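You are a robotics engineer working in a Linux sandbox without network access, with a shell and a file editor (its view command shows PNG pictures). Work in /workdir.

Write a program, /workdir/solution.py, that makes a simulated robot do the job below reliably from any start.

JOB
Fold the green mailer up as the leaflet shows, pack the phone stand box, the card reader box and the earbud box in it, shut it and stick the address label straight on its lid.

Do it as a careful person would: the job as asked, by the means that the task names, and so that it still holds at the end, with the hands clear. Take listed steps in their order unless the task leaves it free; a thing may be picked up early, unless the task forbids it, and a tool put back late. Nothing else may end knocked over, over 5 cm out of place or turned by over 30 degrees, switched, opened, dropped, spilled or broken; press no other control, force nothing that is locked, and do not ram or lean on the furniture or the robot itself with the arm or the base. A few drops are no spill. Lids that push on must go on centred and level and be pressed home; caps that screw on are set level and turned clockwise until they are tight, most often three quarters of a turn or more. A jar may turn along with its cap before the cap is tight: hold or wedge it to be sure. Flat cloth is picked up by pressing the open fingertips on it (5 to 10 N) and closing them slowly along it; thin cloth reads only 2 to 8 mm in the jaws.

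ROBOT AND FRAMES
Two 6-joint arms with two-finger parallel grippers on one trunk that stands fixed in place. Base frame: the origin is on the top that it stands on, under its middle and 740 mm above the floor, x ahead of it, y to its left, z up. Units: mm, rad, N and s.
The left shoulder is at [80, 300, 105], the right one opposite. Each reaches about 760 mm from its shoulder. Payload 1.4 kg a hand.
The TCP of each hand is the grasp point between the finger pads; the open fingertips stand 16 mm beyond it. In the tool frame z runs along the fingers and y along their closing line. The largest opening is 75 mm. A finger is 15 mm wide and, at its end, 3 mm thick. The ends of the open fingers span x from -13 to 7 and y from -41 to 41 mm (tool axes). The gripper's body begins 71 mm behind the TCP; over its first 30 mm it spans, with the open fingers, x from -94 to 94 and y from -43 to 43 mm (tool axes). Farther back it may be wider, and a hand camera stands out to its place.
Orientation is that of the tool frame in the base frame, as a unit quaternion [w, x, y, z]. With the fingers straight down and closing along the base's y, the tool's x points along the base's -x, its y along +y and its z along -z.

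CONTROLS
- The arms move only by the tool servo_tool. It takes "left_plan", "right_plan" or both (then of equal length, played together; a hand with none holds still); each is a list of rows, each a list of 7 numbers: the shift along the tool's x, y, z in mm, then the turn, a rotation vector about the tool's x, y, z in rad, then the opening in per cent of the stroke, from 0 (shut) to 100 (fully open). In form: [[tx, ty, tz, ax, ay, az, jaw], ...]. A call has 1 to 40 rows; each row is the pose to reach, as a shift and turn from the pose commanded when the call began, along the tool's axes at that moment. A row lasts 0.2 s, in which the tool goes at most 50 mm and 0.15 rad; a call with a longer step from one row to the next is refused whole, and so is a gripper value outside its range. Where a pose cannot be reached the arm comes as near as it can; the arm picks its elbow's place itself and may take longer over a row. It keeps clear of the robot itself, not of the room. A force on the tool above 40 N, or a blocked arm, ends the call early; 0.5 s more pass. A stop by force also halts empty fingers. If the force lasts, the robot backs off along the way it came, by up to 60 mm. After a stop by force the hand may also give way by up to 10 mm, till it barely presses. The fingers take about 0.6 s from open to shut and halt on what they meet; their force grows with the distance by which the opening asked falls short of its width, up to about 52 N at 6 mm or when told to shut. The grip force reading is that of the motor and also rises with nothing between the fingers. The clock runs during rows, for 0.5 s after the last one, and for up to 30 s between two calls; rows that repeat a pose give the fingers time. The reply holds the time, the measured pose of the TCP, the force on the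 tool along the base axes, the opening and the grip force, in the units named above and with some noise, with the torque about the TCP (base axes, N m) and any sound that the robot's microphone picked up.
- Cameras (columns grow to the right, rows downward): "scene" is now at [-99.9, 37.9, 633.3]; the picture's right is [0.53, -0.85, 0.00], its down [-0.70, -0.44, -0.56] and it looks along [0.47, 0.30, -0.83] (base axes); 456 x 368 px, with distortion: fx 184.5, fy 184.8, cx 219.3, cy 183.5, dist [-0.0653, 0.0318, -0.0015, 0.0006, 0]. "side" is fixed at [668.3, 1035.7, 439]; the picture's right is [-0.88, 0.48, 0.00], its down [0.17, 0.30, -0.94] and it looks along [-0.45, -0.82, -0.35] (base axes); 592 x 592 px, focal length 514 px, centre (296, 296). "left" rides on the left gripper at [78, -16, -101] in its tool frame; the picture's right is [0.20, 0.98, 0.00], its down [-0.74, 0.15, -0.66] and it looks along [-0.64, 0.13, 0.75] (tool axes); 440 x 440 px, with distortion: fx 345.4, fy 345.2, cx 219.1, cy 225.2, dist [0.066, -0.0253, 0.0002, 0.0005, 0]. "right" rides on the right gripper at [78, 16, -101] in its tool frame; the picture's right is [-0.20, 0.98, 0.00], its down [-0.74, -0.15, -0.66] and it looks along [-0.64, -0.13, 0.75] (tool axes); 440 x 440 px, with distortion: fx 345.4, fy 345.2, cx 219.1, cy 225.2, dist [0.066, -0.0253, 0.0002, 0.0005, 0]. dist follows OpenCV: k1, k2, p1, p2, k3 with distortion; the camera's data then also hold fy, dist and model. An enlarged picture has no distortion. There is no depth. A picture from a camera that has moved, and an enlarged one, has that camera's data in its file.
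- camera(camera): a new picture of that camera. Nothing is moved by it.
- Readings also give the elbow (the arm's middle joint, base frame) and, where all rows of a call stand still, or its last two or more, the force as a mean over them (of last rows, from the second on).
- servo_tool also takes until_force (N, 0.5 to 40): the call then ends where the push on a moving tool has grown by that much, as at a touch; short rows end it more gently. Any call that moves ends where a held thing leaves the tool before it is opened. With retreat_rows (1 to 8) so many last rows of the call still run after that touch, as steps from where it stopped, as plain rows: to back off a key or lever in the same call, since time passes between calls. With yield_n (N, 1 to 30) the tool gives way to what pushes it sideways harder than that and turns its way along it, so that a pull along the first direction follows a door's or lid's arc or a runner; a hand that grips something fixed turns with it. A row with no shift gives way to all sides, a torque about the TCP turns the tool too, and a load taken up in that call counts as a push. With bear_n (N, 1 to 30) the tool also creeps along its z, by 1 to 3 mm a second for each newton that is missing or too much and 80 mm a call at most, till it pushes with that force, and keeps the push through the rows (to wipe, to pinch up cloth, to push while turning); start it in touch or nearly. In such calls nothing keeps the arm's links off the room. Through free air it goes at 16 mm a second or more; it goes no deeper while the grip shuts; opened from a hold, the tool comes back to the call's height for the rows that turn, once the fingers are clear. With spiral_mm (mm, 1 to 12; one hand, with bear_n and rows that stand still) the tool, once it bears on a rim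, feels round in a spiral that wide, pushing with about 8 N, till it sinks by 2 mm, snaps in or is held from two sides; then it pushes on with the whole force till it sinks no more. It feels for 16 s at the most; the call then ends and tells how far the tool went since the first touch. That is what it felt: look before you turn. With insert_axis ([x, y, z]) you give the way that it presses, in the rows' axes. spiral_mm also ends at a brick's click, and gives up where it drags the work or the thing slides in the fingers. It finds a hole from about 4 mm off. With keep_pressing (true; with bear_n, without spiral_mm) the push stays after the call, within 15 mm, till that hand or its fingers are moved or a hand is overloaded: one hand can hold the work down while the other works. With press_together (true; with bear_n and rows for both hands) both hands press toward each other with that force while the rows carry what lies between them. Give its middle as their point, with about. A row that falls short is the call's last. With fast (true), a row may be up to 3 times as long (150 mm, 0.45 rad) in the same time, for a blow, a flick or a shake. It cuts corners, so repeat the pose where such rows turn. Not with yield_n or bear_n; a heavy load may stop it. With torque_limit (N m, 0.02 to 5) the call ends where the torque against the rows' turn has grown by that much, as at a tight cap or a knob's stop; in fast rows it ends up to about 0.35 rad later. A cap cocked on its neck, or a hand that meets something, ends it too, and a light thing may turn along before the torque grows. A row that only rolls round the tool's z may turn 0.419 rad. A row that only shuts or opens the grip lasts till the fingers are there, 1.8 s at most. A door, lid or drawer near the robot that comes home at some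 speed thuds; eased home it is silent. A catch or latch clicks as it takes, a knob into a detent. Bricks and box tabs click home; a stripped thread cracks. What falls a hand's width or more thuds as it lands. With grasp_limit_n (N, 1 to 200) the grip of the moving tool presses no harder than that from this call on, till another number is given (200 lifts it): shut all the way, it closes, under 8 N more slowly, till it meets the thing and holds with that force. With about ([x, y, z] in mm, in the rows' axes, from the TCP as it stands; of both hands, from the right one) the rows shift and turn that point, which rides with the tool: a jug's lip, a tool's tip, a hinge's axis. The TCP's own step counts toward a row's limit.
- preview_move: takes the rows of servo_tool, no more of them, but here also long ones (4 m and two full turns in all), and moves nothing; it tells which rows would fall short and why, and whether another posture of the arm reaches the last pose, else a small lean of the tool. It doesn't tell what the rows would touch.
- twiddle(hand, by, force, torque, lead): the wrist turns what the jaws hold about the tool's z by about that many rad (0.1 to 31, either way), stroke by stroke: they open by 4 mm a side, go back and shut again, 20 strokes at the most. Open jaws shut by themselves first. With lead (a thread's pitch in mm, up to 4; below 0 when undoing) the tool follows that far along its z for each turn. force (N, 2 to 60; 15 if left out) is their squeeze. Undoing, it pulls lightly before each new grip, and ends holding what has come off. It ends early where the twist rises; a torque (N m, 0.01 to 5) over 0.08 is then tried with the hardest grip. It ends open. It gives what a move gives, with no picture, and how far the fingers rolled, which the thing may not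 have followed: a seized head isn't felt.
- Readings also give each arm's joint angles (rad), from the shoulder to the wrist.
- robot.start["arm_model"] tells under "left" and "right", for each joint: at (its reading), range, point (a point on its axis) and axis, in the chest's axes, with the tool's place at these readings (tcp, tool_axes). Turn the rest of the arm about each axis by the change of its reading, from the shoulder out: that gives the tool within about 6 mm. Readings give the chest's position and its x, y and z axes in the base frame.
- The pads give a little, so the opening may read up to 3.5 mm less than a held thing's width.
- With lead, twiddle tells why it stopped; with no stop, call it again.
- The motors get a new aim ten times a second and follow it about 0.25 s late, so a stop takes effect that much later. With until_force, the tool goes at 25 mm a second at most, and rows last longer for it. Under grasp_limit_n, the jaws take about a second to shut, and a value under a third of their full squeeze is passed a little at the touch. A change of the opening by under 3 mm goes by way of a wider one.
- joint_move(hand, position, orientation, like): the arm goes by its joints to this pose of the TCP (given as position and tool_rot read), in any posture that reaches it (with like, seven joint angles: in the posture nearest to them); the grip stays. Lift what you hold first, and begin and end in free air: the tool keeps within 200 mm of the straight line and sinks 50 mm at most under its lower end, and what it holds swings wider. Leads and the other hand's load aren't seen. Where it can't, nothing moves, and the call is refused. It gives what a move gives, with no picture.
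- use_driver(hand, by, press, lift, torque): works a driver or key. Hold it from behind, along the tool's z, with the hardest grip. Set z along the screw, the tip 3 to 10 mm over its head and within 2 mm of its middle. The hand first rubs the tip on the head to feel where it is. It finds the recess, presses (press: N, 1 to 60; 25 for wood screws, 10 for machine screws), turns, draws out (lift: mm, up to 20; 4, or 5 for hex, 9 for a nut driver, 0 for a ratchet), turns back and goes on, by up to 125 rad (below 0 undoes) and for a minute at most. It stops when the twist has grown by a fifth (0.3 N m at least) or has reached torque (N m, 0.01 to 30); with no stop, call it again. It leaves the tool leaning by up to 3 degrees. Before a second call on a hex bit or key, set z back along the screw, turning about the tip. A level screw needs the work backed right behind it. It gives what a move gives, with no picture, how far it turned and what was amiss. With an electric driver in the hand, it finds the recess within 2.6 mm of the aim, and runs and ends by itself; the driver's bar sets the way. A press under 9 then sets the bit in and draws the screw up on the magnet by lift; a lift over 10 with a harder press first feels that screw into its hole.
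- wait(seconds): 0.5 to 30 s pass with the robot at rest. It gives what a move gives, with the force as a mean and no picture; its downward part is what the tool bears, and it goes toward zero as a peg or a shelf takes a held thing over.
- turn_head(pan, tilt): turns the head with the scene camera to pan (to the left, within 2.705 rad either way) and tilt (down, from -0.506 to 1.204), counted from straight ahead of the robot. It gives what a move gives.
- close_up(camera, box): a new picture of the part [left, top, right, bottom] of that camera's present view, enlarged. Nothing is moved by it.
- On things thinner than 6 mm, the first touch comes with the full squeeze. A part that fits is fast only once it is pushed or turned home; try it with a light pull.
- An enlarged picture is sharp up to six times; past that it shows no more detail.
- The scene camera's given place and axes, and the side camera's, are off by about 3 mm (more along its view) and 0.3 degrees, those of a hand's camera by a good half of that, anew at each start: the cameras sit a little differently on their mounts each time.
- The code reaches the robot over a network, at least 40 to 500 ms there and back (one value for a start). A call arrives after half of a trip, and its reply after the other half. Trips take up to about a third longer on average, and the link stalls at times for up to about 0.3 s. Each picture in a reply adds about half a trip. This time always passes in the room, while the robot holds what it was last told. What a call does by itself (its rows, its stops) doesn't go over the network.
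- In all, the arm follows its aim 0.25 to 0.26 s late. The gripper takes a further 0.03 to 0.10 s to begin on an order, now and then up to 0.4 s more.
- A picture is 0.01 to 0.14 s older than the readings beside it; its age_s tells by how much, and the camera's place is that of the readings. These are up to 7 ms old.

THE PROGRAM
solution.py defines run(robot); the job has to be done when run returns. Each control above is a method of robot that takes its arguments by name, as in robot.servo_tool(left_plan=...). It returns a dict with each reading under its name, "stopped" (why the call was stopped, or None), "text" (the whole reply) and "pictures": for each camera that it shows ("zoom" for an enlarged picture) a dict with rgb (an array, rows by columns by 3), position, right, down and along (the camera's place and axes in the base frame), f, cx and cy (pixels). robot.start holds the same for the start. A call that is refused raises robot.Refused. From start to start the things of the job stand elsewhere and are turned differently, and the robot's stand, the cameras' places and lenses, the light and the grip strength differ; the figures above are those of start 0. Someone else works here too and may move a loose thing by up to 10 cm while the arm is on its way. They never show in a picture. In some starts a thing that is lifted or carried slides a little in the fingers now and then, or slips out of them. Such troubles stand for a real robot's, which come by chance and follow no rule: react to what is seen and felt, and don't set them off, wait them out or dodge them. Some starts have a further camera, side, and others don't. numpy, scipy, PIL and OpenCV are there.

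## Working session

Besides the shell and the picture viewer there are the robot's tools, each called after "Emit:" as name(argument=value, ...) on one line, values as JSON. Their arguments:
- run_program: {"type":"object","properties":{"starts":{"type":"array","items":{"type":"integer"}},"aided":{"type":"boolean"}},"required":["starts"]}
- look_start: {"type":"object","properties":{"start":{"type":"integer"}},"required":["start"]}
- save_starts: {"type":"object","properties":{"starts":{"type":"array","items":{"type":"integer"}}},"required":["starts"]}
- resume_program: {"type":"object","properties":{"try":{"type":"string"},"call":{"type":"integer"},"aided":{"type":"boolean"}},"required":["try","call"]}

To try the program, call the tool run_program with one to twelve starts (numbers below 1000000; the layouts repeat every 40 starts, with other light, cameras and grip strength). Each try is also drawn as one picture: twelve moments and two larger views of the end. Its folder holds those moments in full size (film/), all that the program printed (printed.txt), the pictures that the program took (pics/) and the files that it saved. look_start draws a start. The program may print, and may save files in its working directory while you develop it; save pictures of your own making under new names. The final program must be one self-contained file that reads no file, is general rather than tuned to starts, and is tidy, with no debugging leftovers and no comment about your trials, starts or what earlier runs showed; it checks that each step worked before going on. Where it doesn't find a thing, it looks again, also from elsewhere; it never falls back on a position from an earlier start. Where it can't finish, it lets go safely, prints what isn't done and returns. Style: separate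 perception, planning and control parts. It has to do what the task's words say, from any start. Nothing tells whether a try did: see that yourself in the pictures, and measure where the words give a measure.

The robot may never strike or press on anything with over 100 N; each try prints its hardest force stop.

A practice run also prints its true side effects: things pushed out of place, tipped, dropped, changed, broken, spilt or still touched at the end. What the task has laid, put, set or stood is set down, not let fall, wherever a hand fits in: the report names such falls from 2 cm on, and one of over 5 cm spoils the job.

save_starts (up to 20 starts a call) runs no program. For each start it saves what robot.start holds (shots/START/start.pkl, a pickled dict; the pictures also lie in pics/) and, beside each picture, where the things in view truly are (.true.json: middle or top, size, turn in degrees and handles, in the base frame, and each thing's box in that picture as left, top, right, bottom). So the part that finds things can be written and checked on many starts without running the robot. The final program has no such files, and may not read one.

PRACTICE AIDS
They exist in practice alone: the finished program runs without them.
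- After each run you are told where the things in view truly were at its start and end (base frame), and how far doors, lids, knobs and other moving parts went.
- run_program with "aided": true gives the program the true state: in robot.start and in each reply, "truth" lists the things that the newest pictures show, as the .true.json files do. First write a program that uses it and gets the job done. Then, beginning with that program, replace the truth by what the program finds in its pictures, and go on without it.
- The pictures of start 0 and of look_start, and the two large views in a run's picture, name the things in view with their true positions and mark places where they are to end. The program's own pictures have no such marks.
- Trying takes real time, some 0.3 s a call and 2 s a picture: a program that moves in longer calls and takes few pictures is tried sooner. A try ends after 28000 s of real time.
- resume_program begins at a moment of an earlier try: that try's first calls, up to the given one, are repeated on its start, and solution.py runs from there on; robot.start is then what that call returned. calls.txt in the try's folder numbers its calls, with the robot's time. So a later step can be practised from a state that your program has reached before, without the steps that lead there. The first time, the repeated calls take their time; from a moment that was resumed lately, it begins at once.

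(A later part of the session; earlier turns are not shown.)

```bash
cd /workdir; cat dev/p3_ctl.py dev/p4_plan.py
```

```text
# ----------------------------------------------------------------------------
# Control, part 1: moving the arms
# ----------------------------------------------------------------------------

LAG = np.array([0.7, 3.0, 1.5, 10, 9.5, 8]) * 1e-3  # by how much friction keeps each turning joint behind its aim
STIFFNESS = np.array([250, 450, 450, 25, 25, 20.0])  # N m for each rad that a joint is held off its aim
NO_FORCE = np.zeros(3)


class Trouble(Exception):
    """A step did not work."""


def read_pose(reply, hand):
    w, x, y, z = reply[hand + "_tool_rot"]
    return pose(Rotation.from_quat([x, y, z, w]).as_matrix(), reply[hand + "_position"])


class Goal:
    """A true tool pose, a jaw opening, and the force that a spot of the tool is to exert there. None keeps what was."""

    def __init__(self, pose=None, opening=None, force=NO_FORCE, spot=(0, 0, TIP)):
        self.pose, self.opening, self.force, self.spot = pose, opening, force, spot


class Arm:
    """What is known of one arm: its readings, and the aim that it was last given."""

    def __init__(self, hand, start):
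        self.hand = hand
        self.kin = Kinematics(start["arm_model"][hand], np.array(start["chest position"]))
        self.heading = np.zeros(6)
        self.q = self.kin.rest.copy()
        self.read(start)
        self.aim_here()
        self.jaw = min(self.opening, FULL)
        self.mount = inv(self.read_pose) @ View(start["pictures"][hand]).pose

    def read(self, reply):
        q = np.array(reply[self.hand + "_joint angles"])[JOINTS]
        self.heading = np.clip(self.heading + (q - self.q) / 0.004, -1, 1)
        self.q, self.read_pose = q, read_pose(reply, self.hand)
        self.opening = reply[self.hand + "_gripper_width"]
        self.grip = reply[self.hand + "_finger_force"]
        self.force = np.array(reply[self.hand + "_force"])

    def aim_here(self):
        self.q_aim, self.sent = self.q.copy(), self.read_pose
        self.trim, self.drive, self.give = np.zeros((3, 6))

    @property
    def true_q(self):
        return self.q + self.kin.departure(self.q, self.heading)

    @property
    def pose(self):
        """Where the tool truly is."""
        return self.kin.forward(self.true_q)

    @property
    def aim(self):
        return self.kin.true_pose(self.q_aim)

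    @property
    def tip(self):
        return apply(self.pose, (0, 0, TIP))

    def levers(self, q, spot):
        """How a spot of the tool moves with each joint, mm for each rad."""
        T, places, turns = self.kin.chain(q)
        return np.cross(turns, apply(T, spot) - places)

    def yielding(self, q, force, spot):
        """How far the soft joints give when a spot of the tool exerts a force."""
        return self.levers(q, spot) @ force / 1000 / STIFFNESS

    def softness(self, spot):
        """The matrix that turns a force at a spot of the tool into the mm that it gives."""
        levers = self.levers(self.q, spot)
        return levers.T @ (levers / STIFFNESS[:, None]) / 1000


class Arms:
    """Moves both arms along paths of true tool poses."""

    def __init__(self, robot):
        self.robot = robot
        self.arm = {hand: Arm(hand, robot.start) for hand in HANDS}
        self.reply = robot.start

    def __getitem__(self, hand):
        return self.arm[hand]

    def take(self, reply):
        self.reply = reply
        if "left_position" in reply:
            for arm in self.arm.values():
                arm.read(reply)
        return reply

    def wait(self, seconds):
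        self.take(self.robot.wait(seconds=seconds))

    def move(self, paths, step=30.0, turn=0.12, hold=0, **options):
        """Runs paths {hand: [Goal, ...]} side by side in straight pieces. Returns None, or why the move ended early."""
        stops = {}
        for hand, path in paths.items():
            arm = self.arm[hand]
            stops[hand] = [(arm.aim, arm.give, arm.jaw)]
            for goal in path:
                T, _, jaw = stops[hand][-1]
                T = T if goal.pose is None else goal.pose
                give = arm.yielding(arm.kin.inverse(T), goal.force, goal.spot)
                stops[hand].append((T, give, jaw if goal.opening is None else goal.opening))
        rows = {hand: [] for hand in paths}
        for i in range(1, max(len(s) for s in stops.values())):
            ends = {hand: (s[min(i, len(s)) - 1], s[min(i, len(s) - 1)]) for hand, s in stops.items()}
            gaps = [gap(a[0], b[0]) for a, b in ends.values()]
            count = max(1, *(int(np.ceil(max(d / step, a / turn) - 1e-3)) for d, a in gaps))
            for hand, (a, b) in ends.items():
                for t in np.arange(1, count + 1) / count:
                    q = self.arm[hand].kin.inverse(blend(a[0], b[0], t))
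                    rows[hand].append((q, a[1] + (b[1] - a[1]) * t, a[2] + (b[2] - a[2]) * t))
        return self.play({hand: r + r[-1:] * hold for hand, r in rows.items()}, **options)

    def play(self, rows, **options):
        """Runs rows {hand: [(joint readings, the joints' give, opening), ...]} of equal length."""
        rows = self.within_limits(rows, 2.8 if options.get("fast") else 1)
        for first in range(0, len(next(iter(rows.values()))), 40):
            plans, last = {}, {}
            for hand, all_rows in rows.items():
                arm, plans[hand + "_plan"] = self.arm[hand], []
                for q, give, jaw in all_rows[first:first + 40]:
                    arm.drive = np.clip(arm.drive + (q - arm.q_aim) / 0.003, -1, 1)
                    arm.trim = arm.trim * np.exp(-np.abs(q - arm.q_aim).max())
                    arm.q_aim, arm.give, arm.jaw = q, give, jaw
                    T = arm.kin.forward(np.clip(q + give + arm.trim + LAG * arm.drive, arm.kin.low, arm.kin.high))
                    D = inv(arm.sent) @ T
                    plans[hand + "_plan"].append([*map(float, D[:3, 3]), *map(float, rotvec(D[:3, :3])),
                                                  float(np.clip(100 * jaw / FULL, 0, 100))])
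                    last[hand] = T
            reply = self.take(self.robot.servo_tool(**plans, **options))
            short = [line for line in reply["text"].splitlines() if "out of reach" in line or "short by" in line]
            for hand in rows:
                arm = self.arm[hand]
                arm.sent = last[hand]
                if reply["stopped"] or any(line.startswith(hand) for line in short):
                    arm.aim_here()
            if reply["stopped"] or short:
                return reply["stopped"] or short[0]
        return None

    def within_limits(self, rows, pace):
        """The same rows, with more put in wherever a step would be too long."""
        def fill(a, b):
            share = 0
            for hand in rows:
                ends = np.array([a[hand][0] + a[hand][1], b[hand][0] + b[hand][1]])
                distance, angle = gap(*self.arm[hand].kin.forward(ends))
                share = max(share, distance / 38 / pace, angle / 0.105 / pace, np.abs(ends[0] - ends[1]).max() / 0.2 / pace)
            if share <= 1:
                return [b]
            count = int(np.ceil(share))
            parts = [{h: tuple(u + (v - u) * i / count for u, v in zip(a[h], b[h])) for h in rows} for i in range(count + 1)]
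            return [row for pair in zip(parts, parts[1:]) for row in fill(*pair)]

        done = [{hand: (self.arm[hand].q_aim, self.arm[hand].give, self.arm[hand].jaw) for hand in rows}]
        for row in zip(*rows.values()):
            done += fill(done[-1], dict(zip(rows, row)))
        return {hand: [row[hand] for row in done[1:]] for hand in rows}

    def settle(self, hands, tries=3, tolerance=0.8):
        """Trims the aims in free air until the tools stand where they are wanted."""
        for _ in range(tries):
            off = [self.arm[h] for h in hands if np.linalg.norm(self.arm[h].tip - apply(self.arm[h].aim, (0, 0, TIP))) > tolerance]
            if not off:
                break
            for arm in off:
                arm.trim = np.clip(arm.trim + 0.7 * (arm.q_aim - arm.q), -0.03, 0.03)
            self.play({arm.hand: [(arm.q_aim, arm.give, arm.jaw)] * 2 for arm in off})


# ----------------------------------------------------------------------------
# Planning, part 1: what is in the way. Things are prisms, the robot is balls.
# ----------------------------------------------------------------------------

FAN = np.array([np.cos(np.arange(16) * np.pi / 8), np.sin(np.arange(16) * np.pi / 8)], np.float32)
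SOFT = {"lid": 6, "wing+": 12, "wing-": 12, "tuck": 20}  # how far these give way, without harm, once they are in the air
FAR = 25.0  # clearances are not told apart beyond this


class Solid:
    """A convex outline drawn out along the z of a pose."""

    def __init__(self, T, outline, low, high):
        self.pose, self.outline, self.low, self.high = T, np.asarray(outline, float), low, high
        self.back = inv(T).astype(np.float32)
        self.extents = (self.outline @ FAN).max(0).astype(np.float32)
        self.middle = apply(T, [*self.outline.mean(0), (low + high) / 2])
        self.raised = self.middle[2] > 40
        self.radius = np.hypot(np.linalg.norm(self.outline - self.outline.mean(0), axis=1).max(), (high - low) / 2)

    @property
    def corners(self):
        return apply(self.pose, [(*xy, z) for xy in self.outline for z in (self.low, self.high)])

    def clearance(self, centres, radii):
        """Which balls come near, and how near."""
        rise = np.abs(centres @ self.back[2, :3] + (self.back[2, 3] - (self.low + self.high) / 2)) - (self.high - self.low) / 2
        near = np.flatnonzero(rise - radii < FAR)
        rise = rise[near]
        aside = ((centres[near] @ self.back[:2, :3].T + self.back[:2, 3]) @ FAN - self.extents).max(1)
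        return near, np.where((rise > 0) & (aside > 0), np.hypot(rise, aside), np.maximum(rise, aside)) - radii[near]


def rectangle(length, width):
    return np.array([(1, 1), (-1, 1), (-1, -1), (1, -1)]) * [length / 2, width / 2]


def card_solids(place, angles):
    return {name: Solid(T, PANELS[name].outline, 0, CARD) for name, T in panel_poses(place, angles).items()}


def hand_balls():
    """Rows of x, y, z in the tool frame with the jaws shut, radius, and the side of the finger that carries the ball."""
    balls = []
    for side in (1, -1):
        corners = finger_points(0, side).reshape(len(FINGER), 4, 3)
        for z in (TIP, 8, 0, -8, -16, -24, -33, -42, -51):
            section = np.array([[np.interp(-z, -FINGER[:, 0], corners[:, i, k]) for k in range(3)] for i in range(4)])
            points = section if z > -10 else [*section, section[[0, 2]].mean(0), section[[1, 3]].mean(0)]
            balls += [(*p, 0, side) for p in points]
        balls += [(x, side * 13, -58, 14, side) for x in (-82, -57, -31, -5)]
    balls += [(x, y, -68, 14, 0) for x in (-85, -57, -31, -5) for y in (-31, 0, 31)]
    balls += [(-44, 0, z, 34, 0) for z in (-100, -130, -160)] + [(-82, 0, -88, 22, 0)]
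    return np.array(balls, float)


HAND = hand_balls()
ARM_RADII = np.array([20, 7, 7, 35, 35, 32, 36, 34, 34, 34, 34, 38, 46, 38, 38, 38, 40])
TIP_RANGE = np.r_[TIP - HAND[:, 2], np.full(len(ARM_RADII), 120.0)]
# Balls are blown up the more, the farther they are from the fingertips, for the doubt in their place.
RADII = (np.r_[HAND[:, 3], ARM_RADII] + np.clip(TIP_RANGE / 25, 0, 4)).astype(np.float32)
IS_TIP = TIP_RANGE < 10
IS_FINGER = np.r_[HAND[:, 4] != 0, np.zeros(len(ARM_RADII), bool)] & (TIP_RANGE < 62)
COARSE = np.flatnonzero((RADII > 6) | (TIP_RANGE == 0) | (TIP_RANGE == 24) | (TIP_RANGE == 49))
POLE = np.array([(0, 0, 20, 48), (0, 0, 65, 38)] + [(-155 * t, 0, 100 + 430 * t, 24) for t in np.linspace(0, 1, 16)]
                + [(-160, 0, 570, 25), (-150, 0, 630, 75)], float)


def arm_balls(kin, q, opening):
    """Centres of the balls of hand and arm, for true joint angles."""
    T, places, turns = kin.chain(q)
    local = HAND[:, :3] + np.outer(HAND[:, 4], EY) * opening / 2
    camera = np.array([84, -17 * kin.side, -108])
    local = np.vstack([local, camera, [(45, -11 * kin.side, -109), (12, -6 * kin.side, -110)]])
    hand = local @ np.swapaxes(T[..., :3, :3], -1, -2) + T[..., None, :3, 3]
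    shoulder, elbow, wrist, centre = (places[..., i, :] for i in range(1, 5))
    under = -kin.side * turns[..., 4, :]
    fore = (wrist - elbow) / np.hypot(kin.FORE, kin.CRANK)
    crank = elbow + 58 * np.cross(fore, turns[..., 2, :]) + 25 * fore
    links = [centre - 55 * under, centre - 85 * under, (wrist + centre) / 2 - 35 * under, wrist]
    links += [wrist + (crank - wrist) * t for t in (0.2, 0.4, 0.6, 0.8, 1.0)] + [elbow]
    links += [elbow + (shoulder - elbow) * t for t in (0.25, 0.5, 0.75, 1.0)]
    return np.concatenate([hand, np.stack(links, -2)], -2).astype(np.float32)


def coarse(centres):
    """Rows of centre and radius that stand for an arm, in one pose or many, as an obstacle."""
    centres = centres[..., COARSE, :]
    return np.c_[centres.reshape(-1, 3), np.broadcast_to(np.maximum(RADII[COARSE], 10), centres.shape[:-1]).ravel()]


def clearance(centres, solids, balls=(), touch=(), grip=()):
    """The least clearance of each of some arm poses from the table, solids and balls.

    The fingertips may touch what is named in `touch`, the whole fingers what is named in `grip`."""
    count = len(centres)
    flat, radii = centres.reshape(-1, 3), np.tile(RADII, count)
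    least = np.minimum(flat[:, 2] - radii, FAR)
    if "table" in touch:
        least[np.tile(IS_TIP, count)] = FAR
    low, high = flat.min(0) - 60, flat.max(0) + 60
    for name, solid in solids.items():
        if np.linalg.norm(np.clip(solid.middle, low, high) - solid.middle) < solid.radius:
            near, free = solid.clearance(flat, radii)
            free += SOFT.get(name, 0) * solid.raised
            if name in touch or name in grip:
                free[(IS_FINGER if name in grip else IS_TIP)[near % len(RADII)]] = FAR
            least[near] = np.minimum(least[near], free)
    least = least.reshape(count, -1).min(1)
    balls = np.vstack([POLE, *balls]).astype(np.float32)
    balls = balls[np.linalg.norm(np.clip(balls[:, :3], low, high) - balls[:, :3], axis=1) < balls[:, 3]]
    some = np.flatnonzero(least > -FAR)
    if len(balls) and len(some):
        mine = centres[some][:, COARSE].reshape(-1, 3)
        square = (mine ** 2).sum(1)[:, None] + (balls[:, :3] ** 2).sum(1) - 2 * mine @ balls[:, :3].T
        free = (np.sqrt(np.maximum(square, 0)) - balls[:, 3]).min(1).reshape(len(some), -1) - np.maximum(RADII[COARSE], 10)
        least[some] = np.minimum(least[some], free.min(1))
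    return least


def own_clearance(kin, centres):
    """How far each hand pose keeps from its own arm's base and upper arm."""
    hand = centres[:, COARSE[COARSE < len(HAND) + 5]]
    column = np.concatenate([centres[:, -3:], np.broadcast_to(np.float32([*kin.base[:2], 30]), (len(centres), 1, 3))], 1)
    distance = np.linalg.norm(hand[:, :, None] - column[:, None], axis=-1).min(2)
    return (distance - RADII[COARSE[COARSE < len(HAND) + 5]]).min(1) - 48


# ----------------------------------------------------------------------------
# Planning, part 2: choosing tool poses and ways through free air
# ----------------------------------------------------------------------------

def tool_axes(bearing, dip, roll=0.0):
    """Tool axes for fingers that point along a bearing and dip under the level, all in degrees.

    With no roll the camera is uppermost and the jaws close levelly; at 90 they close in the upright plane."""
    a, b, c = (np.radians(v)[..., None] for v in np.broadcast_arrays(*map(np.float64, (bearing, dip, roll))))
    ahead = np.cos(a) * EX + np.sin(a) * EY
    z, up = np.cos(b) * ahead - np.sin(b) * EZ, np.sin(b) * ahead + np.cos(b) * EZ
    x = np.cos(c) * up + np.sin(c) * np.cross(z, up)
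    return np.stack([x, np.cross(z, x), z], -1).reshape(-1, 3, 3)


def grid(*values):
    return [v.ravel() for v in np.meshgrid(*values, indexing="ij")]


def all_axes(dips):
    """Tool axes spread evenly over all bearings and rolls."""
    bearings = [np.linspace(0, 360, max(1, int(26 * np.cos(np.radians(dip)))), endpoint=False) for dip in dips]
    return np.vstack([tool_axes(*grid(b, dip, np.arange(0, 360, 18))) for b, dip in zip(bearings, dips)])


ANY_AXES = all_axes((90, 77, 64, 51, 38, 25, 12))
LOW_AXES = all_axes((51, 42, 34, 26, 19, 12))


def poses_at(axes_, point, spot):
    """The tool poses with these axes that put a spot of the tool at a point."""
    T = np.zeros((len(axes_), 4, 4))
    T[:, :3, :3], T[:, 3, 3] = axes_, 1
    T[:, :3, 3] = point - (axes_ @ np.asarray(spot, float)[..., None])[..., 0]
    return T


def tip_corners(opening, side):
    """Corners of one fingertip, or with side 0 of both."""
    return np.vstack([finger_points(opening, s)[0] for s in ((side,) if side else (1, -1))])


def touching(axes_, point, push, opening=0.0, side=0):
    """The tool poses in which a fingertip, pushing along a direction, just meets a face at a point."""
    corners = tip_corners(opening, side)
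    lead = ((push @ axes_) @ (corners - corners.mean(0)).T).max(1)
    return poses_at(axes_, point - lead[:, None] * push, corners.mean(0))


class Station:
    """One stop of a move: the tool poses to choose from, in the mailer's frame, and what holds there."""

    def __init__(self, poses, opening, angles, touch=(), grip=(), push=None, spot=(0, 0, TIP), bias=0.0, tag=None, keep=False):
        self.poses, self.opening, self.angles = poses, opening, angles
        self.touch, self.grip, self.push, self.spot, self.tag = touch, grip, push, np.array(spot, float), tag
        self.bias = np.broadcast_to(bias, len(poses))
        self.keep = keep  # the choice made at the station before holds here too
        self.pose = None

    def like(self, poses, **changes):
        other = Station(poses, self.opening, self.angles, self.touch, self.grip, None, self.spot, keep=True)
        other.__dict__.update(changes)
        return other


class Room:
    """The arms' models, the mailer's place and the other things, as a plan sees them."""

    def __init__(self, kins, place, things):
        self.kins, self.place, self.things = kins, place, things

    def solids(self, angles):
        return {**self.things, **card_solids(self.place, angles)}

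    def rate(self, hand, station, which, balls=()):
        """The cost of some of a station's poses, endless where they cannot be taken, and their joint angles."""
        kin, T = self.kins[hand], self.place @ station.poses[which]
        q, slack = kin.solve(T)[0], kin.slack(T)
        cost = np.full(len(T), np.inf)
        ok = np.flatnonzero((slack > 0.04) & (np.abs(q[:, 4] - np.pi / 2) < 1.35) & np.isfinite(station.bias[which]))
        if len(ok):
            centres = arm_balls(kin, q[ok], station.opening)
            free = np.minimum(clearance(centres, self.solids(station.angles), balls, station.touch, station.grip), own_clearance(kin, centres))
            cost[ok] = np.where(free > 0, 3 * np.exp(-np.maximum(free, 0) / 5), np.inf) + 2 * np.exp(-slack[ok] / 0.08) + station.bias[which][ok]
        return cost, q

    def chain(self, hand, stations, balls=(), turn=0.42):
        """Picks one pose at each station so that the tool turns little between them. Returns the cost."""
        trail, which, total, q = [], None, None, None
        for before, station in zip([None] + stations, stations):
            if before is None:
                which, origin = np.arange(len(station.poses)), None
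                total, q = self.rate(hand, station, which, balls)
            elif station.keep:
                cost, q_now = self.rate(hand, station, which, balls)
                origin, total, q = np.arange(len(which)), total + np.where(np.abs(q_now - q).max(1) < 1.2, cost, np.inf), q_now
            else:
                a, b = before.poses[which, :3, :3].reshape(-1, 9), station.poses[:, :3, :3].reshape(-1, 9)
                apart = np.sqrt(np.maximum(3 - a @ b.T, 0))
                which = np.flatnonzero(apart.min(0) < turn)
                cost, q_now = self.rate(hand, station, which, balls)
                which, cost, q_now = (v[np.isfinite(cost)] for v in (which, cost, q_now))
                apart = apart[:, which]
                jump = np.abs(q[:, None, 3:] - q_now[None, :, 3:]).max(2)
                ways = np.where((apart < turn) & (jump < 0.8), total[:, None] + 6 * apart ** 2 + 2 * jump ** 2, np.inf)
                origin, total, q = ways.argmin(0), ways.min(0) + cost, q_now
            best = np.argsort(total)[:250]
            best = best[np.isfinite(total[best])]
            if not len(best):
                self.stuck, self.trail = len(trail), trail
                return np.inf
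            which, total, q = which[best], total[best], q[best]
            trail.append((which, None if origin is None else origin[best]))
        at = 0
        for station, (which, origin) in zip(stations[::-1], trail[::-1]):
            station.pose = station.poses[which[at]]
            at = None if origin is None else origin[at]
        return total[0] / len(stations)

    def sweep(self, hand, stations):
        """The balls that an arm passes through at its chosen poses."""
        kin = self.kins[hand]
        return np.vstack([coarse(arm_balls(kin, kin.solve(self.place @ s.pose)[0], s.opening)) for s in stations])


def route(kin, start, goal, openings, solids, balls, rng):
    """True joint angles and jaw openings to pass through from start to goal in free air, or None."""
    swings = np.array([450, 450, 400, 300, 220, 130])

    def free(q, opening):
        centres = arm_balls(kin, q, opening)
        return np.minimum(clearance(centres, solids, balls), own_clearance(kin, centres))

    def raised(q):
        T = kin.forward(q)
        moves = ((30, 0), (0, 30), (60, 0), (0, 60), (40, 60), (110, 0), (90, 70), (200, 0))
        return [kin.solve(shift(up * EZ - back * T[:3, 2]) @ T)[0] for up, back in moves]

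    def clear(j, i):
        q = np.linspace(nodes[i], nodes[j], 2 + int(np.abs(nodes[i] - nodes[j]) @ swings / 22))
        wanted = np.full(len(q), 14.0)
        for end in (0, 1):
            wanted = np.minimum(wanted, at_ends[end] - 1.5 + np.abs(q - nodes[end]) @ swings / 25)
        return all((free(q, opening) >= wanted).all() for opening in {jaw(i), jaw(j)})

    def jaw(node):
        return openings[0] if node == 0 or 2 <= node < 10 else openings[1]

    nodes = np.array([start, goal])
    at_ends, verdicts = [free(nodes[[end]], openings[end])[0] for end in (0, 1)], {}
    for extra in (0, 25, 80, 150):
        if extra:
            more = start + (goal - start) * rng.random((extra, 1)) + rng.normal(0, 1, (extra, 6)) * [.35, .35, .35, .5, .5, .6] - [0, .3, .1, 0, 0, 0]
            more = np.vstack([raised(start), raised(goal), more]) if extra == 25 else more
            more = np.clip(more, kin.low + 0.06, kin.high - 0.06)
            more[:, 4] = np.clip(more[:, 4], 0.25, np.pi - 0.25)
            nodes = np.vstack([nodes, more[(free(more, openings[1]) > 14) | (np.arange(len(more)) < 16 * (extra == 25))]])
        length = np.linalg.norm((nodes[:, None] - nodes) * [2, 2, 2, 1, 1, 0.7], axis=2) + 0.15
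        for _ in range(80):
            for (i, j), good in verdicts.items():
                if not good:
                    length[i, j] = length[j, i] = np.inf
            before = dijkstra(length, indices=0, return_predecessors=True)[1]
            if before[1] < 0:
                break
            way = [1]
            while way[-1]:
                way.append(before[way[-1]])
            for edge in zip(way, way[1:]):
                if edge not in verdicts:
                    verdicts[edge] = clear(*edge)
                if not verdicts[edge]:
                    break
            else:
                return [(nodes[node], jaw(node)) for node in way[-2::-1]]
    return None
```

```bash
cd /workdir; cat dev/p5_moves.py dev/p6_work.py
```

```text
# ----------------------------------------------------------------------------
# Planning, part 3: the folds as stations in the mailer's frame
# ----------------------------------------------------------------------------

SIDES = {"+": 1, "-": -1}
OVERFOLD = 151.0
# The middle of the free edge that a flat flap is first lifted by, and its distance from the crease.
EDGES = {"front": (126.5, 0, 65.0), "inner+": (0, 240, 65.5), "inner-": (0, -240, 65.5),
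         "back ear+": (-88, 158.5, 58.5), "back ear-": (-88, -158.5, 58.5)}


def outward(name):
    """The way from a flat panel's crease to its free edge."""
    return np.cross(EZ, PANELS[name].axis)


def bearing_of(v):
    return np.degrees(np.arctan2(v[1], v[0]))


def face(name, angles, flat):
    """Where a flat place on a panel's outer face lies at these angles, and the way into the card there."""
    T = panel_poses(np.eye(4), angles)[name]
    return apply(T, (flat[0], flat[1], 0)), T[:3, 2]


def moved(poses, by):
    """The poses shifted by a vector, or each by its own."""
    poses = poses.copy()
    poses[:, :3, 3] += by
    return poses


def wall_at(angles, wall, angle):
    """The angles with a wall folded. Far over, the floor's corners bend its ears back."""
    back = -np.interp(angle, (118, 128, 149, 158), (0, 22, 45, 71))
    return {**angles, wall: angle, **{f"{wall} ear{tag}": min(back, angles.get(f"{wall} ear{tag}", 0)) for tag in SIDES}}


def side_at(angles, tag, outer, roll):
    """The angles with an outer wall raised and its inner wall rolled over by so much in all."""
    ears = {ear: max(angles.get(ear, 0), outer) for ear in ("front ear" + tag, "back ear" + tag)}
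    return {**angles, **ears, "outer" + tag: outer, "top" + tag: roll / 2, "inner" + tag: roll / 2}


def poke(name, angles, flat, opening=0.0, side=0, short=0.0, axes_=ANY_AXES, **more):
    """A station at which a fingertip pushes on a panel's outer face, or stands short of it."""
    point, push = face(name, angles, flat)
    bias = 0.0 if more.get("keep") else np.where(axes_[:, :, 2] @ push > (-0.5 if push[2] > 0.4 else -0.2), 0.0, np.inf)
    return Station(touching(axes_, point - short * push, push, opening, side), opening, angles, touch=(name,),
                   push=None if short else push, spot=tip_corners(opening, side).mean(0), bias=bias, **more)


def pinch(name, angles, along, most):
    """Lifts a flat flap a little: one fingertip holds the card by the crease, the other takes the edge up."""
    u, length = outward(name), EDGES[name][2]
    tab = 3 if name.startswith("inner") and along else 0
    opening = length + 9.5
    inner = np.array([*EDGES[name][:2], 0]) + along * PANELS[name].axis - (length + 5 - tab) * u
    lean, flip = grid(np.radians(np.arange(-32, 33, 8)), (1, -1))
    upright = np.array([rot(u * a) @ axes(-EZ, y=u * f) for a, f in zip(lean, flip)])
    flaps = (name, PANELS[name].parent, "outer" + name[-1])

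    def at(roll, height, width, **more):
        turned = rot(PANELS[name].axis * np.radians(roll)) @ upright
        spots = np.c_[np.where(lean * flip > 0, -4, 6) * (lean != 0) + (lean == 0), -flip * width / 2, np.full(len(flip), TIP)]
        return Station(poses_at(turned, inner + height * EZ, spots), width, angles, touch=("table", *flaps), **more)

    return [at(0, 50, opening, bias=12 * lean ** 2 + (45 - most) * 1.5, tag="above"), at(0, 14, opening, keep=True, tag="near"),
            at(-2, CARD, opening, keep=True, tag="down")] + [at(roll, CARD, length + 4, keep=True, tag="lift") for roll in np.linspace(-2, most, 6)[1:]]


def scoop(name, angles, along, side, shapes, dips=(24, 31, 38, 45, 52)):
    """Slips the lower finger under a lifted edge and pushes the panel through some shapes."""
    u, edge = outward(name), np.array([*EDGES[name][:2], 0]) + along * PANELS[name].axis
    slant, dip, roll = grid(np.arange(-70, 71, 7), dips, (72, 90, 108))
    low = tool_axes(bearing_of(-u) + slant, dip, roll * side)
    ramp = np.degrees(np.arctan2(np.tan(np.radians(dip)), np.cos(np.radians(slant))))
    bias = np.where(ramp < 66, (slant / 70) ** 2 * 3 + (ramp / 30) ** 3 + np.abs(roll - 90) / 9, np.inf)
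    contact = edge - 15 * u
    common = dict(opening=FULL, touch=("table",), spot=tip_corners(FULL, side).mean(0))

    def level(out, height, **more):
        poses = moved(touching(low, edge + height * EZ, -EZ, FULL, side), np.multiply.outer(out, u))
        return Station(poses, angles=angles, **common, **more)

    stations = [level(16, 22, bias=bias, tag="above"), level(14, 6, keep=True, tag="near"), level(10, 1, keep=True, tag="down"),
                level(-np.interp(ramp, (30, 60), (12, 7)), 1.5, keep=True, grip=(name,), tag="under")]
    for shape in shapes:
        shallow = face(name, shape, contact)[1][2] > 0.72
        stations.append(poke(name, shape, contact, FULL, side, axes_=low, keep=True, grip=(name,)) if shallow
                        else poke(name, shape, contact, FULL, side, grip=(name,) if face(name, shape, contact)[1][2] > 0.4 else ()))
    return stations


def raise_front(angles, along, side):
    shapes = [wall_at(angles, "front", a) for a in (22, 40, 58, 76, 94, 110, 125, 138, OVERFOLD)]
    return scoop("front", angles, along, side, shapes)


def curl_side(angles, tag, side):
    shapes = [side_at(angles, tag, outer, 0.95 * outer) for outer in (10, 20, 30, 40, 50, 60, 70, 80)]
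    return scoop("inner" + tag, angles, 0, side, shapes)


def lift_back(angles, tag, side):
    """Slides the lower finger in under an ear and on under the back wall, and lifts the wall with it."""
    ear, s = "back ear" + tag, SIDES[tag]
    stations = scoop(ear, angles, -10 * s, side, [], dips=(19, 23, 27, 31))
    low, contact = stations[0].poses[:, :3, :3], (-108, 88 * s)
    deep = {**angles, "back": 8, ear: 30}
    stations.append(stations[-1].like(touching(low, np.array([*contact, 1.5]), -EZ, FULL, side), angles=deep, grip=(ear, "back"), push=-s * EY, tag="deep"))
    return stations + [poke("back", {**angles, "back": a, ear: 35}, contact, FULL, side, axes_=low, keep=True, grip=("back", ear)) for a in (20, 32, 43)]


def drawn_back(station, by):
    """A station and, before it, the same tool poses drawn back along the fingers."""
    first = station.like(moved(station.poses, -by * station.poses[:, :3, 2]), bias=station.bias, keep=False, tag="above")
    return [first, station.like(station.poses, tag=station.tag)]


def fold_back(angles, tag):
    """Folds the lifted back wall over, reaching behind it from one side. The lid comes to lean on the other hand."""
    ear, contact, first = "back ear" + tag, (-112, 84 * SIDES[tag]), angles["back"]
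    stations = drawn_back(poke("back", {**angles, ear: 30}, contact, short=4, grip=("back", ear), axes_=LOW_AXES, tag="near"), 60)
    for a in np.linspace(first, OVERFOLD, 2 + int((OVERFOLD - first) / 12)):
        shape = {**wall_at(angles, "back", a), "lid": min(angles.get("lid", 0), 97 - a)}
        if a < 110:
            shape[ear] = max(angles.get(ear, 0), np.interp(a, (60, 95, 110), (30, 25, 0)))
        stations.append(poke("back", shape, contact, axes_=LOW_AXES if a < 60 else ANY_AXES, grip=("back", ear) if a < 45 else ()))
    return stations


def fold_ear(angles, name, goal=140.0):
    flat = (93.5 * (1 if "front" in name else -1), 142 * SIDES[name[-1]])
    first = angles.get(name, 0)
    stations = [poke(name, angles, flat, short=14, tag="near")]
    return stations + [poke(name, {**angles, name: a}, flat) for a in np.linspace(first, goal, 2 + int((goal - first) / 22))]


def roll_side(angles, tag, side):
    """One fingertip rolls the inner wall over and down while the other comes to back the outer wall."""
    name, s = "inner" + tag, SIDES[tag]
    lean, x = grid(np.radians(np.arange(-32, 33, 8)), (-14, 0, 14))
    walls = (name, "top" + tag, "outer" + tag, "front ear" + tag, "back ear" + tag)
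    first = angles.get("outer" + tag, 0), angles.get("top" + tag, 0) + angles.get(name, 0)

    def at(outer, roll, tilt, short=0.0, **more):
        shape = side_at(angles, tag, outer, roll)
        tilt = np.radians(tilt)
        across = s * np.cos(tilt) * EY - np.sin(tilt) * EZ
        point, push = face(name, shape, (0, s * 222))
        back, back_push = face("outer" + tag, shape, (0, s * 150))
        opening = min(FULL, (back - point) @ back_push / (across @ back_push) + np.interp(roll, (60, 125, 180), (14, 3, 0)))
        turned = np.array([rot(across * s * a) @ axes(np.cross(across, s * EX), y=-side * across) for a in lean])
        corners = finger_points(opening, side)[0]
        poses = touching(turned, point - short * push, push, opening, side)
        return Station(moved(poses, np.outer(x, EX)), opening, shape, touch=walls, grip=walls if roll > 115 else (),
                       push=None if short else push, spot=corners.mean(0), **more)

    stations = [at(*first, 55, short=16, bias=4 * lean ** 2 + np.abs(x) / 14, tag="near")]
    for share, tilt in ((0, 55), (0.33, 48), (0.67, 40), (1, 32)):
        stations.append(at(first[0] + (88 - first[0]) * share, first[1] + (100 - first[1]) * share, tilt, keep=True))
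    stations += [at(90, roll, tilt, keep=True) for roll, tilt in ((118, 22), (135, 14), (150, 8), (165, 3))]
    stations.append(at(90, 180, 0, keep=True, tag="squeeze"))
    last = stations[-1]
    return stations + [last.like(last.poses, opening=26.0, tag="open"), last.like(moved(last.poses, 24 * EZ + 12 * EX), opening=26.0, tag="off")]


HOLD_AXES = all_axes((90, 77, 64, 51, 40))[::2]


def hold_floor(places, shapes):
    """Presses the floor down with the shut fingers at one of some places, the first being liked best."""
    poses = np.vstack([touching(HOLD_AXES, np.array([x, y, CARD]), -EZ) for x, y in places])
    bias = 3 * (1 + poses[:, 2, 2]) + np.repeat(np.arange(len(places)), len(HOLD_AXES)) * 0.5
    down = [Station(poses, 0.0, shape, touch=("floor", "table"), bias=bias if i == 0 else 0.0, keep=i > 0, tag="down") for i, shape in enumerate(shapes[::-1])]
    return down + [down[-1].like(moved(poses, 14 * EZ), tag="near")]


class Plan:
    """Which hand works along which stations, and where the other holds the mailer."""

    def __init__(self, cost, hand, stations, holder=None):
        self.cost, self.hand, self.stations, self.holder = cost, hand, stations, holder


def other(hand):
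    return HANDS[1 - HANDS.index(hand)]


def plan_move(room, variants, holds=None):
    """The best of some variants of a move, each a list of stations, with either hand; None if there is none.

    holds(stations) gives the stations of the hand that keeps the mailer still meanwhile."""
    found = []
    for hand in HANDS:
        for stations in variants():
            cost = room.chain(hand, stations)
            if np.isfinite(cost):
                found.append(Plan(cost, hand, stations))
    best = None
    for plan in sorted(found, key=lambda p: p.cost)[:5]:
        if best is not None and plan.cost > best.cost - 0.5:
            break
        if holds is not None:
            plan.holder = holds(plan.stations)
            plan.cost += 0.5 * room.chain(other(plan.hand), plan.holder, [room.sweep(plan.hand, plan.stations)])
        if plan.cost < (np.inf if best is None else best.cost):
            best = plan
    return best


def shapes_of(stations):
    """A few of the shapes that the mailer goes through along some stations."""
    return [stations[i].angles for i in sorted({0, *np.linspace(len(stations) // 2, len(stations) - 1, 3).astype(int)})] + \
        [max((s.angles for s in stations), key=lambda angles: sum(angles.values()))]


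def work_side(stations):
    """On which side of the mailer's middle line a move ends."""
    return 1 if apply(stations[-1].pose, (0, 0, TIP))[1] > 0 else -1


def plan_pinch(room, angles, name, mosts=(45, 36, 27, 18)):
    return plan_move(room, lambda: [pinch(name, angles, along, most) for most in mosts for along in {"f": (-50, 50), "i": (0, -33, 33), "b": (0,)}[name[0]]])


def plan_lift_back(room, angles, tags=SIDES):
    def holds(stations):
        s = work_side(stations)
        return hold_floor([(-20, 0), (-20, -30 * s), (0, -30 * s), (-10, -60 * s)], shapes_of(stations))
    return plan_move(room, lambda: [lift_back(angles, tag, side) for tag in tags for side in (1, -1)], holds)


def plan_fold_back(room, angles):
    def holds(stations):
        s = work_side(stations)
        return hold_floor([(20, 20 * s), (20, -20 * s), (30, 20 * s), (30, -20 * s), (30, -55 * s)], shapes_of(stations))
    return plan_move(room, lambda: [fold_back(angles, tag) for tag in SIDES], holds)


def plan_front(room, angles):
    def holds(stations):
        s = work_side(stations)
        return hold_floor([(-18, 0), (-18, -35 * s), (-28, -35 * s), (-22, -70 * s)], shapes_of(stations))
    return plan_move(room, lambda: [raise_front(angles, along, side) for along in (-35, 35) for side in (1, -1)], holds)


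def plan_ear(room, angles, name):
    s = SIDES[name[-1]]
    return plan_move(room, lambda: [fold_ear(angles, name)],
                     lambda stations: hold_floor([(0, 0), (0, -30 * s), (20, -30 * s), (0, -60 * s), (20, -60 * s)], shapes_of(stations)))


def plan_side(room, angles, tag, move):
    s = SIDES[tag]
    return plan_move(room, lambda: [move(angles, tag, side) for side in (1, -1)],
                     lambda stations: hold_floor([(0, 10 * s), (0, -20 * s), (15, -20 * s), (0, -45 * s), (15, -45 * s), (10, -70 * s)], shapes_of(stations)))


# ----------------------------------------------------------------------------
# Control, part 2: carrying out plans
# ----------------------------------------------------------------------------

HOLD_FORCE = 20.0


class Hands:
    """Takes the hands through free air and along the stations of a plan."""

    def __init__(self, arms):
        self.arms = arms
        self.room = Room({hand: arms[hand].kin for hand in HANDS}, np.eye(4), {})
        self.angles = {}
        self.rng = np.random.default_rng(0)
        self.holder = None

    def balls(self, hand):
        arm = self.arms[hand]
        return coarse(arm_balls(arm.kin, arm.true_q, arm.opening))

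    def check(self, why):
        if why:
            raise Trouble(why)

    def travel(self, hand, q, opening):
        """Goes through free air to true joint angles."""
        arm = self.arms[hand]
        way = route(arm.kin, arm.true_q, q, (arm.opening, opening), self.room.solids(self.angles), [self.balls(other(hand))], self.rng)
        if way is None:
            raise Trouble(f"no free way for the {hand} hand")
        rows = [(stop - arm.kin.departure(stop - arm.kin.errors[:6]), np.zeros(6), jaw) for stop, jaw in way]
        self.check(self.arms.play({hand: rows}, grasp_limit_n=200))

    def reach(self, hand, station):
        self.travel(hand, self.arms[hand].kin.solve(self.room.place @ station.pose)[0], station.opening)

    def make_way(self, hand, balls):
        """Takes a hand clear of some balls, if it is not."""
        arm = self.arms[hand]
        kin, solids = arm.kin, self.room.solids(self.angles)
        if clearance(arm_balls(kin, arm.true_q[None], arm.opening), {}, balls, ("table",))[0] > 20:
            return
        q = np.column_stack([*grid(np.linspace(-1.6, 0.6, 12), (-0.2, 0.1, 0.4), (0.9, 1.3), (0.6, 1.1), [np.pi / 2], [0.0])])
        free = clearance(arm_balls(kin, q, arm.opening), solids, [*balls, self.balls(other(hand))])
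        self.travel(hand, q[np.argmin(np.abs(q - arm.true_q) @ [3, 1, 1, 1, 1, 1] - free)], arm.jaw)

    def goal(self, station, force=NO_FORCE):
        return Goal(self.room.place @ station.pose, station.opening, force, station.spot)

    def hold(self, hand, stations):
        """Presses the mailer down."""
        self.reach(hand, stations[-1])
        self.arms.settle([hand], tries=1, tolerance=2)
        down = self.goal(stations[0])
        self.check(self.arms.move({hand: [down] + [Goal(force=-EZ * HOLD_FORCE * t) for t in (0.3, 0.7, 1)]}, step=7))
        self.holder = hand

    def let_go(self):
        hand, self.holder = self.holder, None
        if hand:
            self.arms.move({hand: [Goal(force=-EZ * HOLD_FORCE / 3), Goal(shift(14 * EZ) @ self.arms[hand].aim)]})

    def step(self, hand, goals, **options):
        """Moves the working hand; the holding hand leans against its push."""
        paths = {hand: goals}
        if self.holder:
            paths[self.holder] = [Goal(force=-EZ * HOLD_FORCE - 0.7 * goal.force * [1, 1, 0]) for goal in goals]
        self.check(self.arms.move(paths, **options))

    def follow(self, hand, stations, effort=0.0):
        """Goes along stations, pushing as hard as it takes where they say so. Returns that force and what it lacks, mm."""
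        arm, lag = self.arms[hand], 0.0
        for station in stations:
            if station.push is None:
                effort = 0.0
                self.step(hand, [self.goal(station)], step=12 if station.touch and station.tag != "near" else 25)
                if station.tag == "near":
                    self.arms.settle([hand])
                self.trace(hand, station, effort, 0)
                continue
            push = self.room.place[:3, :3] @ station.push
            for _ in range(4 if station is stations[-1] else 2):
                goal = self.goal(station, effort * push)
                self.step(hand, [goal], step=10)
                lag = (apply(goal.pose, station.spot) - apply(arm.pose, station.spot)) @ push
                self.trace(hand, station, effort, lag)
                if abs(lag) > 1:
                    effort = np.clip(effort + 0.9 * lag / max(push @ arm.softness(station.spot) @ push, 0.8), 0, 18)
                if abs(lag) < (1.5 if station is stations[-1] else 6):
                    break
        return effort, lag

    def trace(self, hand, station, effort, lag):
        pass

    def prepare(self, plan):
        """Brings the hands to the start of a plan, the holder pressing."""
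        self.make_way(plan.hand, [self.room.sweep(other(plan.hand), plan.holder)] if plan.holder else [])
        if plan.holder:
            self.hold(other(plan.hand), plan.holder)
        else:
            self.make_way(other(plan.hand), [self.room.sweep(plan.hand, plan.stations)])
        self.reach(plan.hand, plan.stations[0])

    def pinch(self, plan, press=16.0, squeeze=7.0):
        hand, arms = plan.hand, self.arms
        self.prepare(plan)
        above, near, down, *lift = plan.stations
        self.follow(hand, [near])
        press = -press * EZ
        for station in plan.stations:
            station.spot = min(((1, y, TIP) for y in (-35, 35)), key=lambda spot: apply(lift[-1].pose, spot)[2])
        self.step(hand, [self.goal(down), self.goal(down, press / 2), self.goal(down, press)], step=6)
        self.trace(hand, down, 0, 0)
        self.step(hand, [Goal(opening=0, force=press, spot=down.spot)], hold=5, grasp_limit_n=squeeze)
        self.trace(hand, down, 0, 0)
        for station in lift + lift[-2:0:-1]:
            self.step(hand, [Goal(self.room.place @ station.pose, None, press, station.spot)], turn=0.06)
            self.trace(hand, station, 0, 0)
        eased, aim = min(arms[hand].opening + 4, FULL), arms[hand].aim
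        self.step(hand, [Goal(opening=eased), Goal(shift(8 * EZ) @ aim), Goal(shift(40 * EZ) @ aim, FULL)], step=12, grasp_limit_n=200)

    def fold(self, plan, seconds, name, rest):
        """Pushes a panel along a plan, holds it there for a while, and eases it back to where it rests."""
        self.prepare(plan)
        effort, lag = self.follow(plan.hand, plan.stations[1:])
        if seconds:
            self.arms.wait(seconds)
        self.trace(plan.hand, plan.stations[-1], effort, lag)
        pushes = [s for s in plan.stations if s.push is not None][::-1]
        last = next((s for s in pushes if s.angles[name] < rest - 5), pushes[-1])
        back = pushes[1:pushes.index(last) + 1]
        R = self.room.place[:3, :3]
        goals = [self.goal(s, R @ s.push * effort * 0.7 * max(0, s.angles[name] - rest) / (pushes[0].angles[name] - rest)) for s in back]
        self.step(plan.hand, goals + [Goal(shift(-8 * R @ last.push) @ self.room.place @ last.pose)], step=14)
        self.let_go()
```

```bash
cd /workdir; cat dev/x.py dev/e.py dev/b.sh dev/dbg.py; cat dev/cal23.json
```

```text
# ---- dev experiment helper (aided)
TN={'front':'front wall','back':'back wall','lid':'lid','tuck':'tuck flap'}
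for t_,s_ in (('+','right'),('-','left')):
    for a_,b_ in (('front ear','front ear'),('back ear','back ear'),('outer','outer wall'),('top','wall top'),('inner','inner wall'),('wing','lid wing')): TN[a_+t_]=s_+' '+b_
SIZES={'phone stand box':(100,45,17),'card reader box':(70,40,17),'earbud box':(55,55,20),'label feeder':(120,118,75)}
class XA(Arms):
    def take(s,r):
        Arms.take(s,r); s.truth=r.get('truth') or []
        for t in s.truth: s.tr[t['name'].replace('green mailer ','')]=t
        s.last=[t['name'].replace('green mailer ','') for t in s.truth]
        if 'heard' in r.get('text','') or 'sound' in r.get('text','').lower(): print('  SOUND',[l for l in r['text'].splitlines() if 'heard' in l or 'sound' in l.lower()])
        return r
class X(Hands):
    def __init__(s,robot,cal,start,verbose=True):
        st=pickle.load(open('/workdir/shots/%d/start.pkl'%start,'rb')); r0=robot.start; s.robot=robot; s.verbose=verbose
        resumed='left' not in (r0.get('pictures') or {}) or 'arm_model' not in r0
        if resumed: robot.start=st
        A=XA(robot); A.tr={}; robot.start=r0
        for f in glob.glob(f'/workdir/shots/{start%40}/pics/*.true.json'):
            for t in json.load(open(f))['things']:
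                if t['name'] in SIZES and 'TW' not in globals(): A.tr[t['name']]=t
        A.take(robot.wait(seconds=0.5) if resumed else r0); s.side=View(st['pictures']['side'])
        for h in HANDS: A[h].aim_here(); A[h].jaw=min(75,A[h].opening); A[h].kin.errors=np.array(cal[h])
        Hands.__init__(s,A); s.n=0; s.room.place=None
    def obs(s,say=''):
        """truth -> room; looks with the side camera at the mailer"""
        A=s.arms
        if 'TW' in globals():
            B=TW.body('floor'); s.room.place=flat_pose(*B[:2,3],yaw_of(B))
        else:
            P=np.array([*A.tr['green mailer']['centre'][:2],20]) if 'green mailer' in A.tr else np.array([259,95,20])
            if s.room.place is not None:
                for d in ((-200,0,60),(0,200,0),(0,-200,0)): s.snap(apply(s.room.place,d),50,save=False) if say=='all' else None
            s.snap(P,150,tag=say); s.room.place=true_place(A.truth)
        s.angles={n:A.tr[t]['now'] for n,t in TN.items() if t in A.tr and abs(A.tr[t]['now'])>0.5}
        s.room.things={n:Solid(flat_pose(*A.tr[n]['centre'][:2],np.radians(A.tr[n]['yaw'])),rectangle(*z[:2]),0,z[2]) for n,z in SIZES.items() if n in A.tr}
        M=s.room.place; print('OBS',say,'t=%.0f'%A.reply.get('time_s',0),np.round(M[:2,3],1),'%.1f'%np.degrees(yaw_of(M)),s.ang(s.angles))
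    def ang(s,a): return ' '.join('%s=%.0f'%(k.replace('ront ear','e').replace('ack ear','e'),v) for k,v in a.items() if abs(v)>1.5)
    def snap(s,P,half=100,cam='side',tag='',save=True):
        if 'TW' in globals(): return
        c=s.side if cam=='side' else View(s.cam(cam,save=False)); uv=c.project(np.array(P,float)); k=c.f[0]*half/apply(inv(c.pose),P)[2]
        r=s.arms.take(s.robot.close_up(camera=cam,box=[int(uv[0]-k),int(uv[1]-k),int(uv[0]+k),int(uv[1]+k)]))
        if save: s.save(r['pictures']['zoom'],tag)
        return r['pictures']['zoom']
    def cam(s,cam,tag='',save=True):
        p=s.arms.take(s.robot.camera(camera=cam))['pictures'][cam]
        if save: s.save(p,tag)
        return p
    def save(s,p,tag):
        s.n+=1; cv2.imwrite('s%02d_%s.png'%(s.n,tag.replace(' ','_')),(255*(p['rgb'][:,:,::-1]/255.)**0.7).astype(np.uint8))
    def trace(s,h,st,effort,lag):
        if not s.verbose: return
        A=s.arms; a=A[h]; B=inv(s.room.place); now={n:A.tr[t]['now'] for n,t in TN.items() if t in A.last and (abs(A.tr[t]['now']-s.angles.get(n,0))>2.5 or st.angles.get(n,0)!=s.angles.get(n,0))}
        m=A.tr['green mailer']; err=apply(B@a.pose,st.spot)-apply(st.pose,st.spot)
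        print(' ',st.tag or '',np.round(apply(B@a.pose,st.spot)).astype(int),'e',np.round(err).astype(int),'f%.1f'%effort,'w%.0f'%a.opening,'M%s y%.0f t%.0f'%(np.round(apply(B,m['centre'])[:2]).astype(int),wrap(m['yaw']-np.degrees(yaw_of(s.room.place)),90),m.get('tilt',0)),s.ang(now),TW.touching() if s.verbose==2 else '')
    def say(s,plan):
        if plan is None: raise Trouble('no plan')
        f=lambda T:'b%.0f d%.0f'%(bearing_of(T[:3,2]),np.degrees(np.arcsin(-T[2,2])))
        print('PLAN',plan.hand,'%.1f'%plan.cost,f(plan.stations[0].pose),'->',f(plan.stations[-1].pose),'hold '+str(np.round(apply(plan.holder[0].pose,(0,0,TIP))[:2]))+f(plan.holder[0].pose) if plan.holder else ''); return plan
def run(robot):
    c=X(robot,CAL23,23); c.obs()
    for n,m in (('inner+',18),('inner+',27),('inner+',36),('back ear-',27),('back ear-',45)):
        p=plan_pinch(c.room,c.angles,n,(m,)); print(n,m)
        if p is None: continue
        c.say(p)
        c.snap(apply(c.room.place,(*EDGES[n][:2],0)),80,save=False); c.pinch(p); print(c.ang({k:c.arms.tr[t]['now'] for k,t in TN.items() if t in c.arms.last})); c.obs()
cd /workdir; (cat dev/p0_geom.py dev/p1_see.py dev/p2_arm.py dev/p4_plan.py dev/p5_moves.py dev/p3_ctl.py dev/p6_work.py dev/dbg.py dev/x.py; echo "CAL23=$(cat dev/cal23.json)"; cat dev/e.py) > solution.py; python3 -m py_compile solution.py
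import pickle, json, glob, time
np.set_printoptions(precision=2, suppress=True, linewidth=200)
def draw(view,camera,poses,k=1):
    im=(255*(view.rgb[:,:,::-1]/255.)**0.7).astype(np.uint8).copy()
    if k!=1: im=cv2.resize(im,None,fx=k,fy=k,interpolation=cv2.INTER_CUBIC)
    for n,T in poses.items():
        z=CARD if apply(inv(T),camera[:3,3])[2]>1.5 else 0
        for a,b in PANELS[n].cuts:
            P=np.linspace([*a,z],[*b,z],max(2,int(np.linalg.norm(a-b)/2))); P=apply(T,P)
            hid=hidden_by_card(poses,camera[:3,3],P,np.array([n]*len(P)))
            for (u,v),hd in zip((view.project(P,camera)+0.5)*k-0.5,hid):
                if not hd and 0<=u<im.shape[1]-1 and 0<=v<im.shape[0]-1: im[int(round(v)),int(round(u))]=(0,0,255)
    return im
def true_place(truth):
    T={t['name'].replace('green mailer ',''):t for t in truth}; m=T['green mailer']
    ref={'front wall':(HALF_X,0),'back wall':(-HALF_X,0),'left outer wall':(0,-HALF_Y),'right outer wall':(0,HALF_Y)}
    A=[(0,0)];B=[m['centre'][:2]]
    for k,v in ref.items():
        if k in T: A.append(v);B.append(T[k]['pivot'][:2])
    y0=np.radians(m['yaw']-90); A=np.array(A,float);B=np.array(B,float)
    if len(A)>2:
        a=A-A.mean(0);b=B-B.mean(0); y=np.arctan2((a[:,0]*b[:,1]-a[:,1]*b[:,0]).sum(),(a*b).sum()); y0+=np.clip(wrap(y-y0),-.009,.009)
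    R=rot(EZ*y0); t=B.mean(0)-R[:2,:2]@A.mean(0); return pose(R,[*t,0])
def montage(ims,cols,f='/workdir/m.png'):
    H=max(i.shape[0] for i in ims); W=max(i.shape[1] for i in ims)
    out=np.zeros((H*((len(ims)+cols-1)//cols),W*min(cols,len(ims)),3),np.uint8)
    for i,im in enumerate(ims): out[i//cols*H:i//cols*H+im.shape[0],i%cols*W:i%cols*W+im.shape[1]]=im
    cv2.imwrite(f,out)
{"left": [-0.019312352114643282, 0.05109304298632117, -0.04488637733232729, 0.06085842142770369, 0.0025737894307146982, -0.0053460980682904224, 0.0, -0.001283496287017016, 0.000524463156521709, 0.012321080523536077, 0.0009519014528695446, 0.0001909833338776589, -0.0029946261012457546, 0.00016995933693682156, 0.0002358452544240447, -0.0019174711599888174, -0.0010777556205797097, -9.609905840716841e-05, 0.0, 5.684671941048122e-09, -4.962300669410559e-09, 0.0005866093653781305, -0.0003321161145310579, 0.002256935270606197, 0.41806905535437566, -0.5688921214620044, -1.4510004781643295, 0.0007360819674336011, -0.002292803952396271, -0.0021331604236001552], "right": [0.02843232308667385, -0.035896536142701455, 0.01710334146512674, -0.06886833823476822, 0.008167969082325062, -0.02047158165390682, 0.0, 0.002312046859019402, 0.001673265964595411, 0.0020391965237207574, 0.016332648665879513, -0.0006469409947293912, -0.000757303283219636, -0.0001467961091671468, 0.0004483134572920955, -0.00027525995864567914, -0.000621698903783478, 0.0008301268489244915, 0.0, -3.993528493511026e-09, 1.8914085156878188e-09, -0.0074408363819082465, 0.0013164857959729237, -0.007307726333544946, -0.6416608551967914, -0.7097645980567997, -1.180848327356277, 0.0001611130901940591, -0.0010374932987264808, -0.0008203428880810286]}
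```

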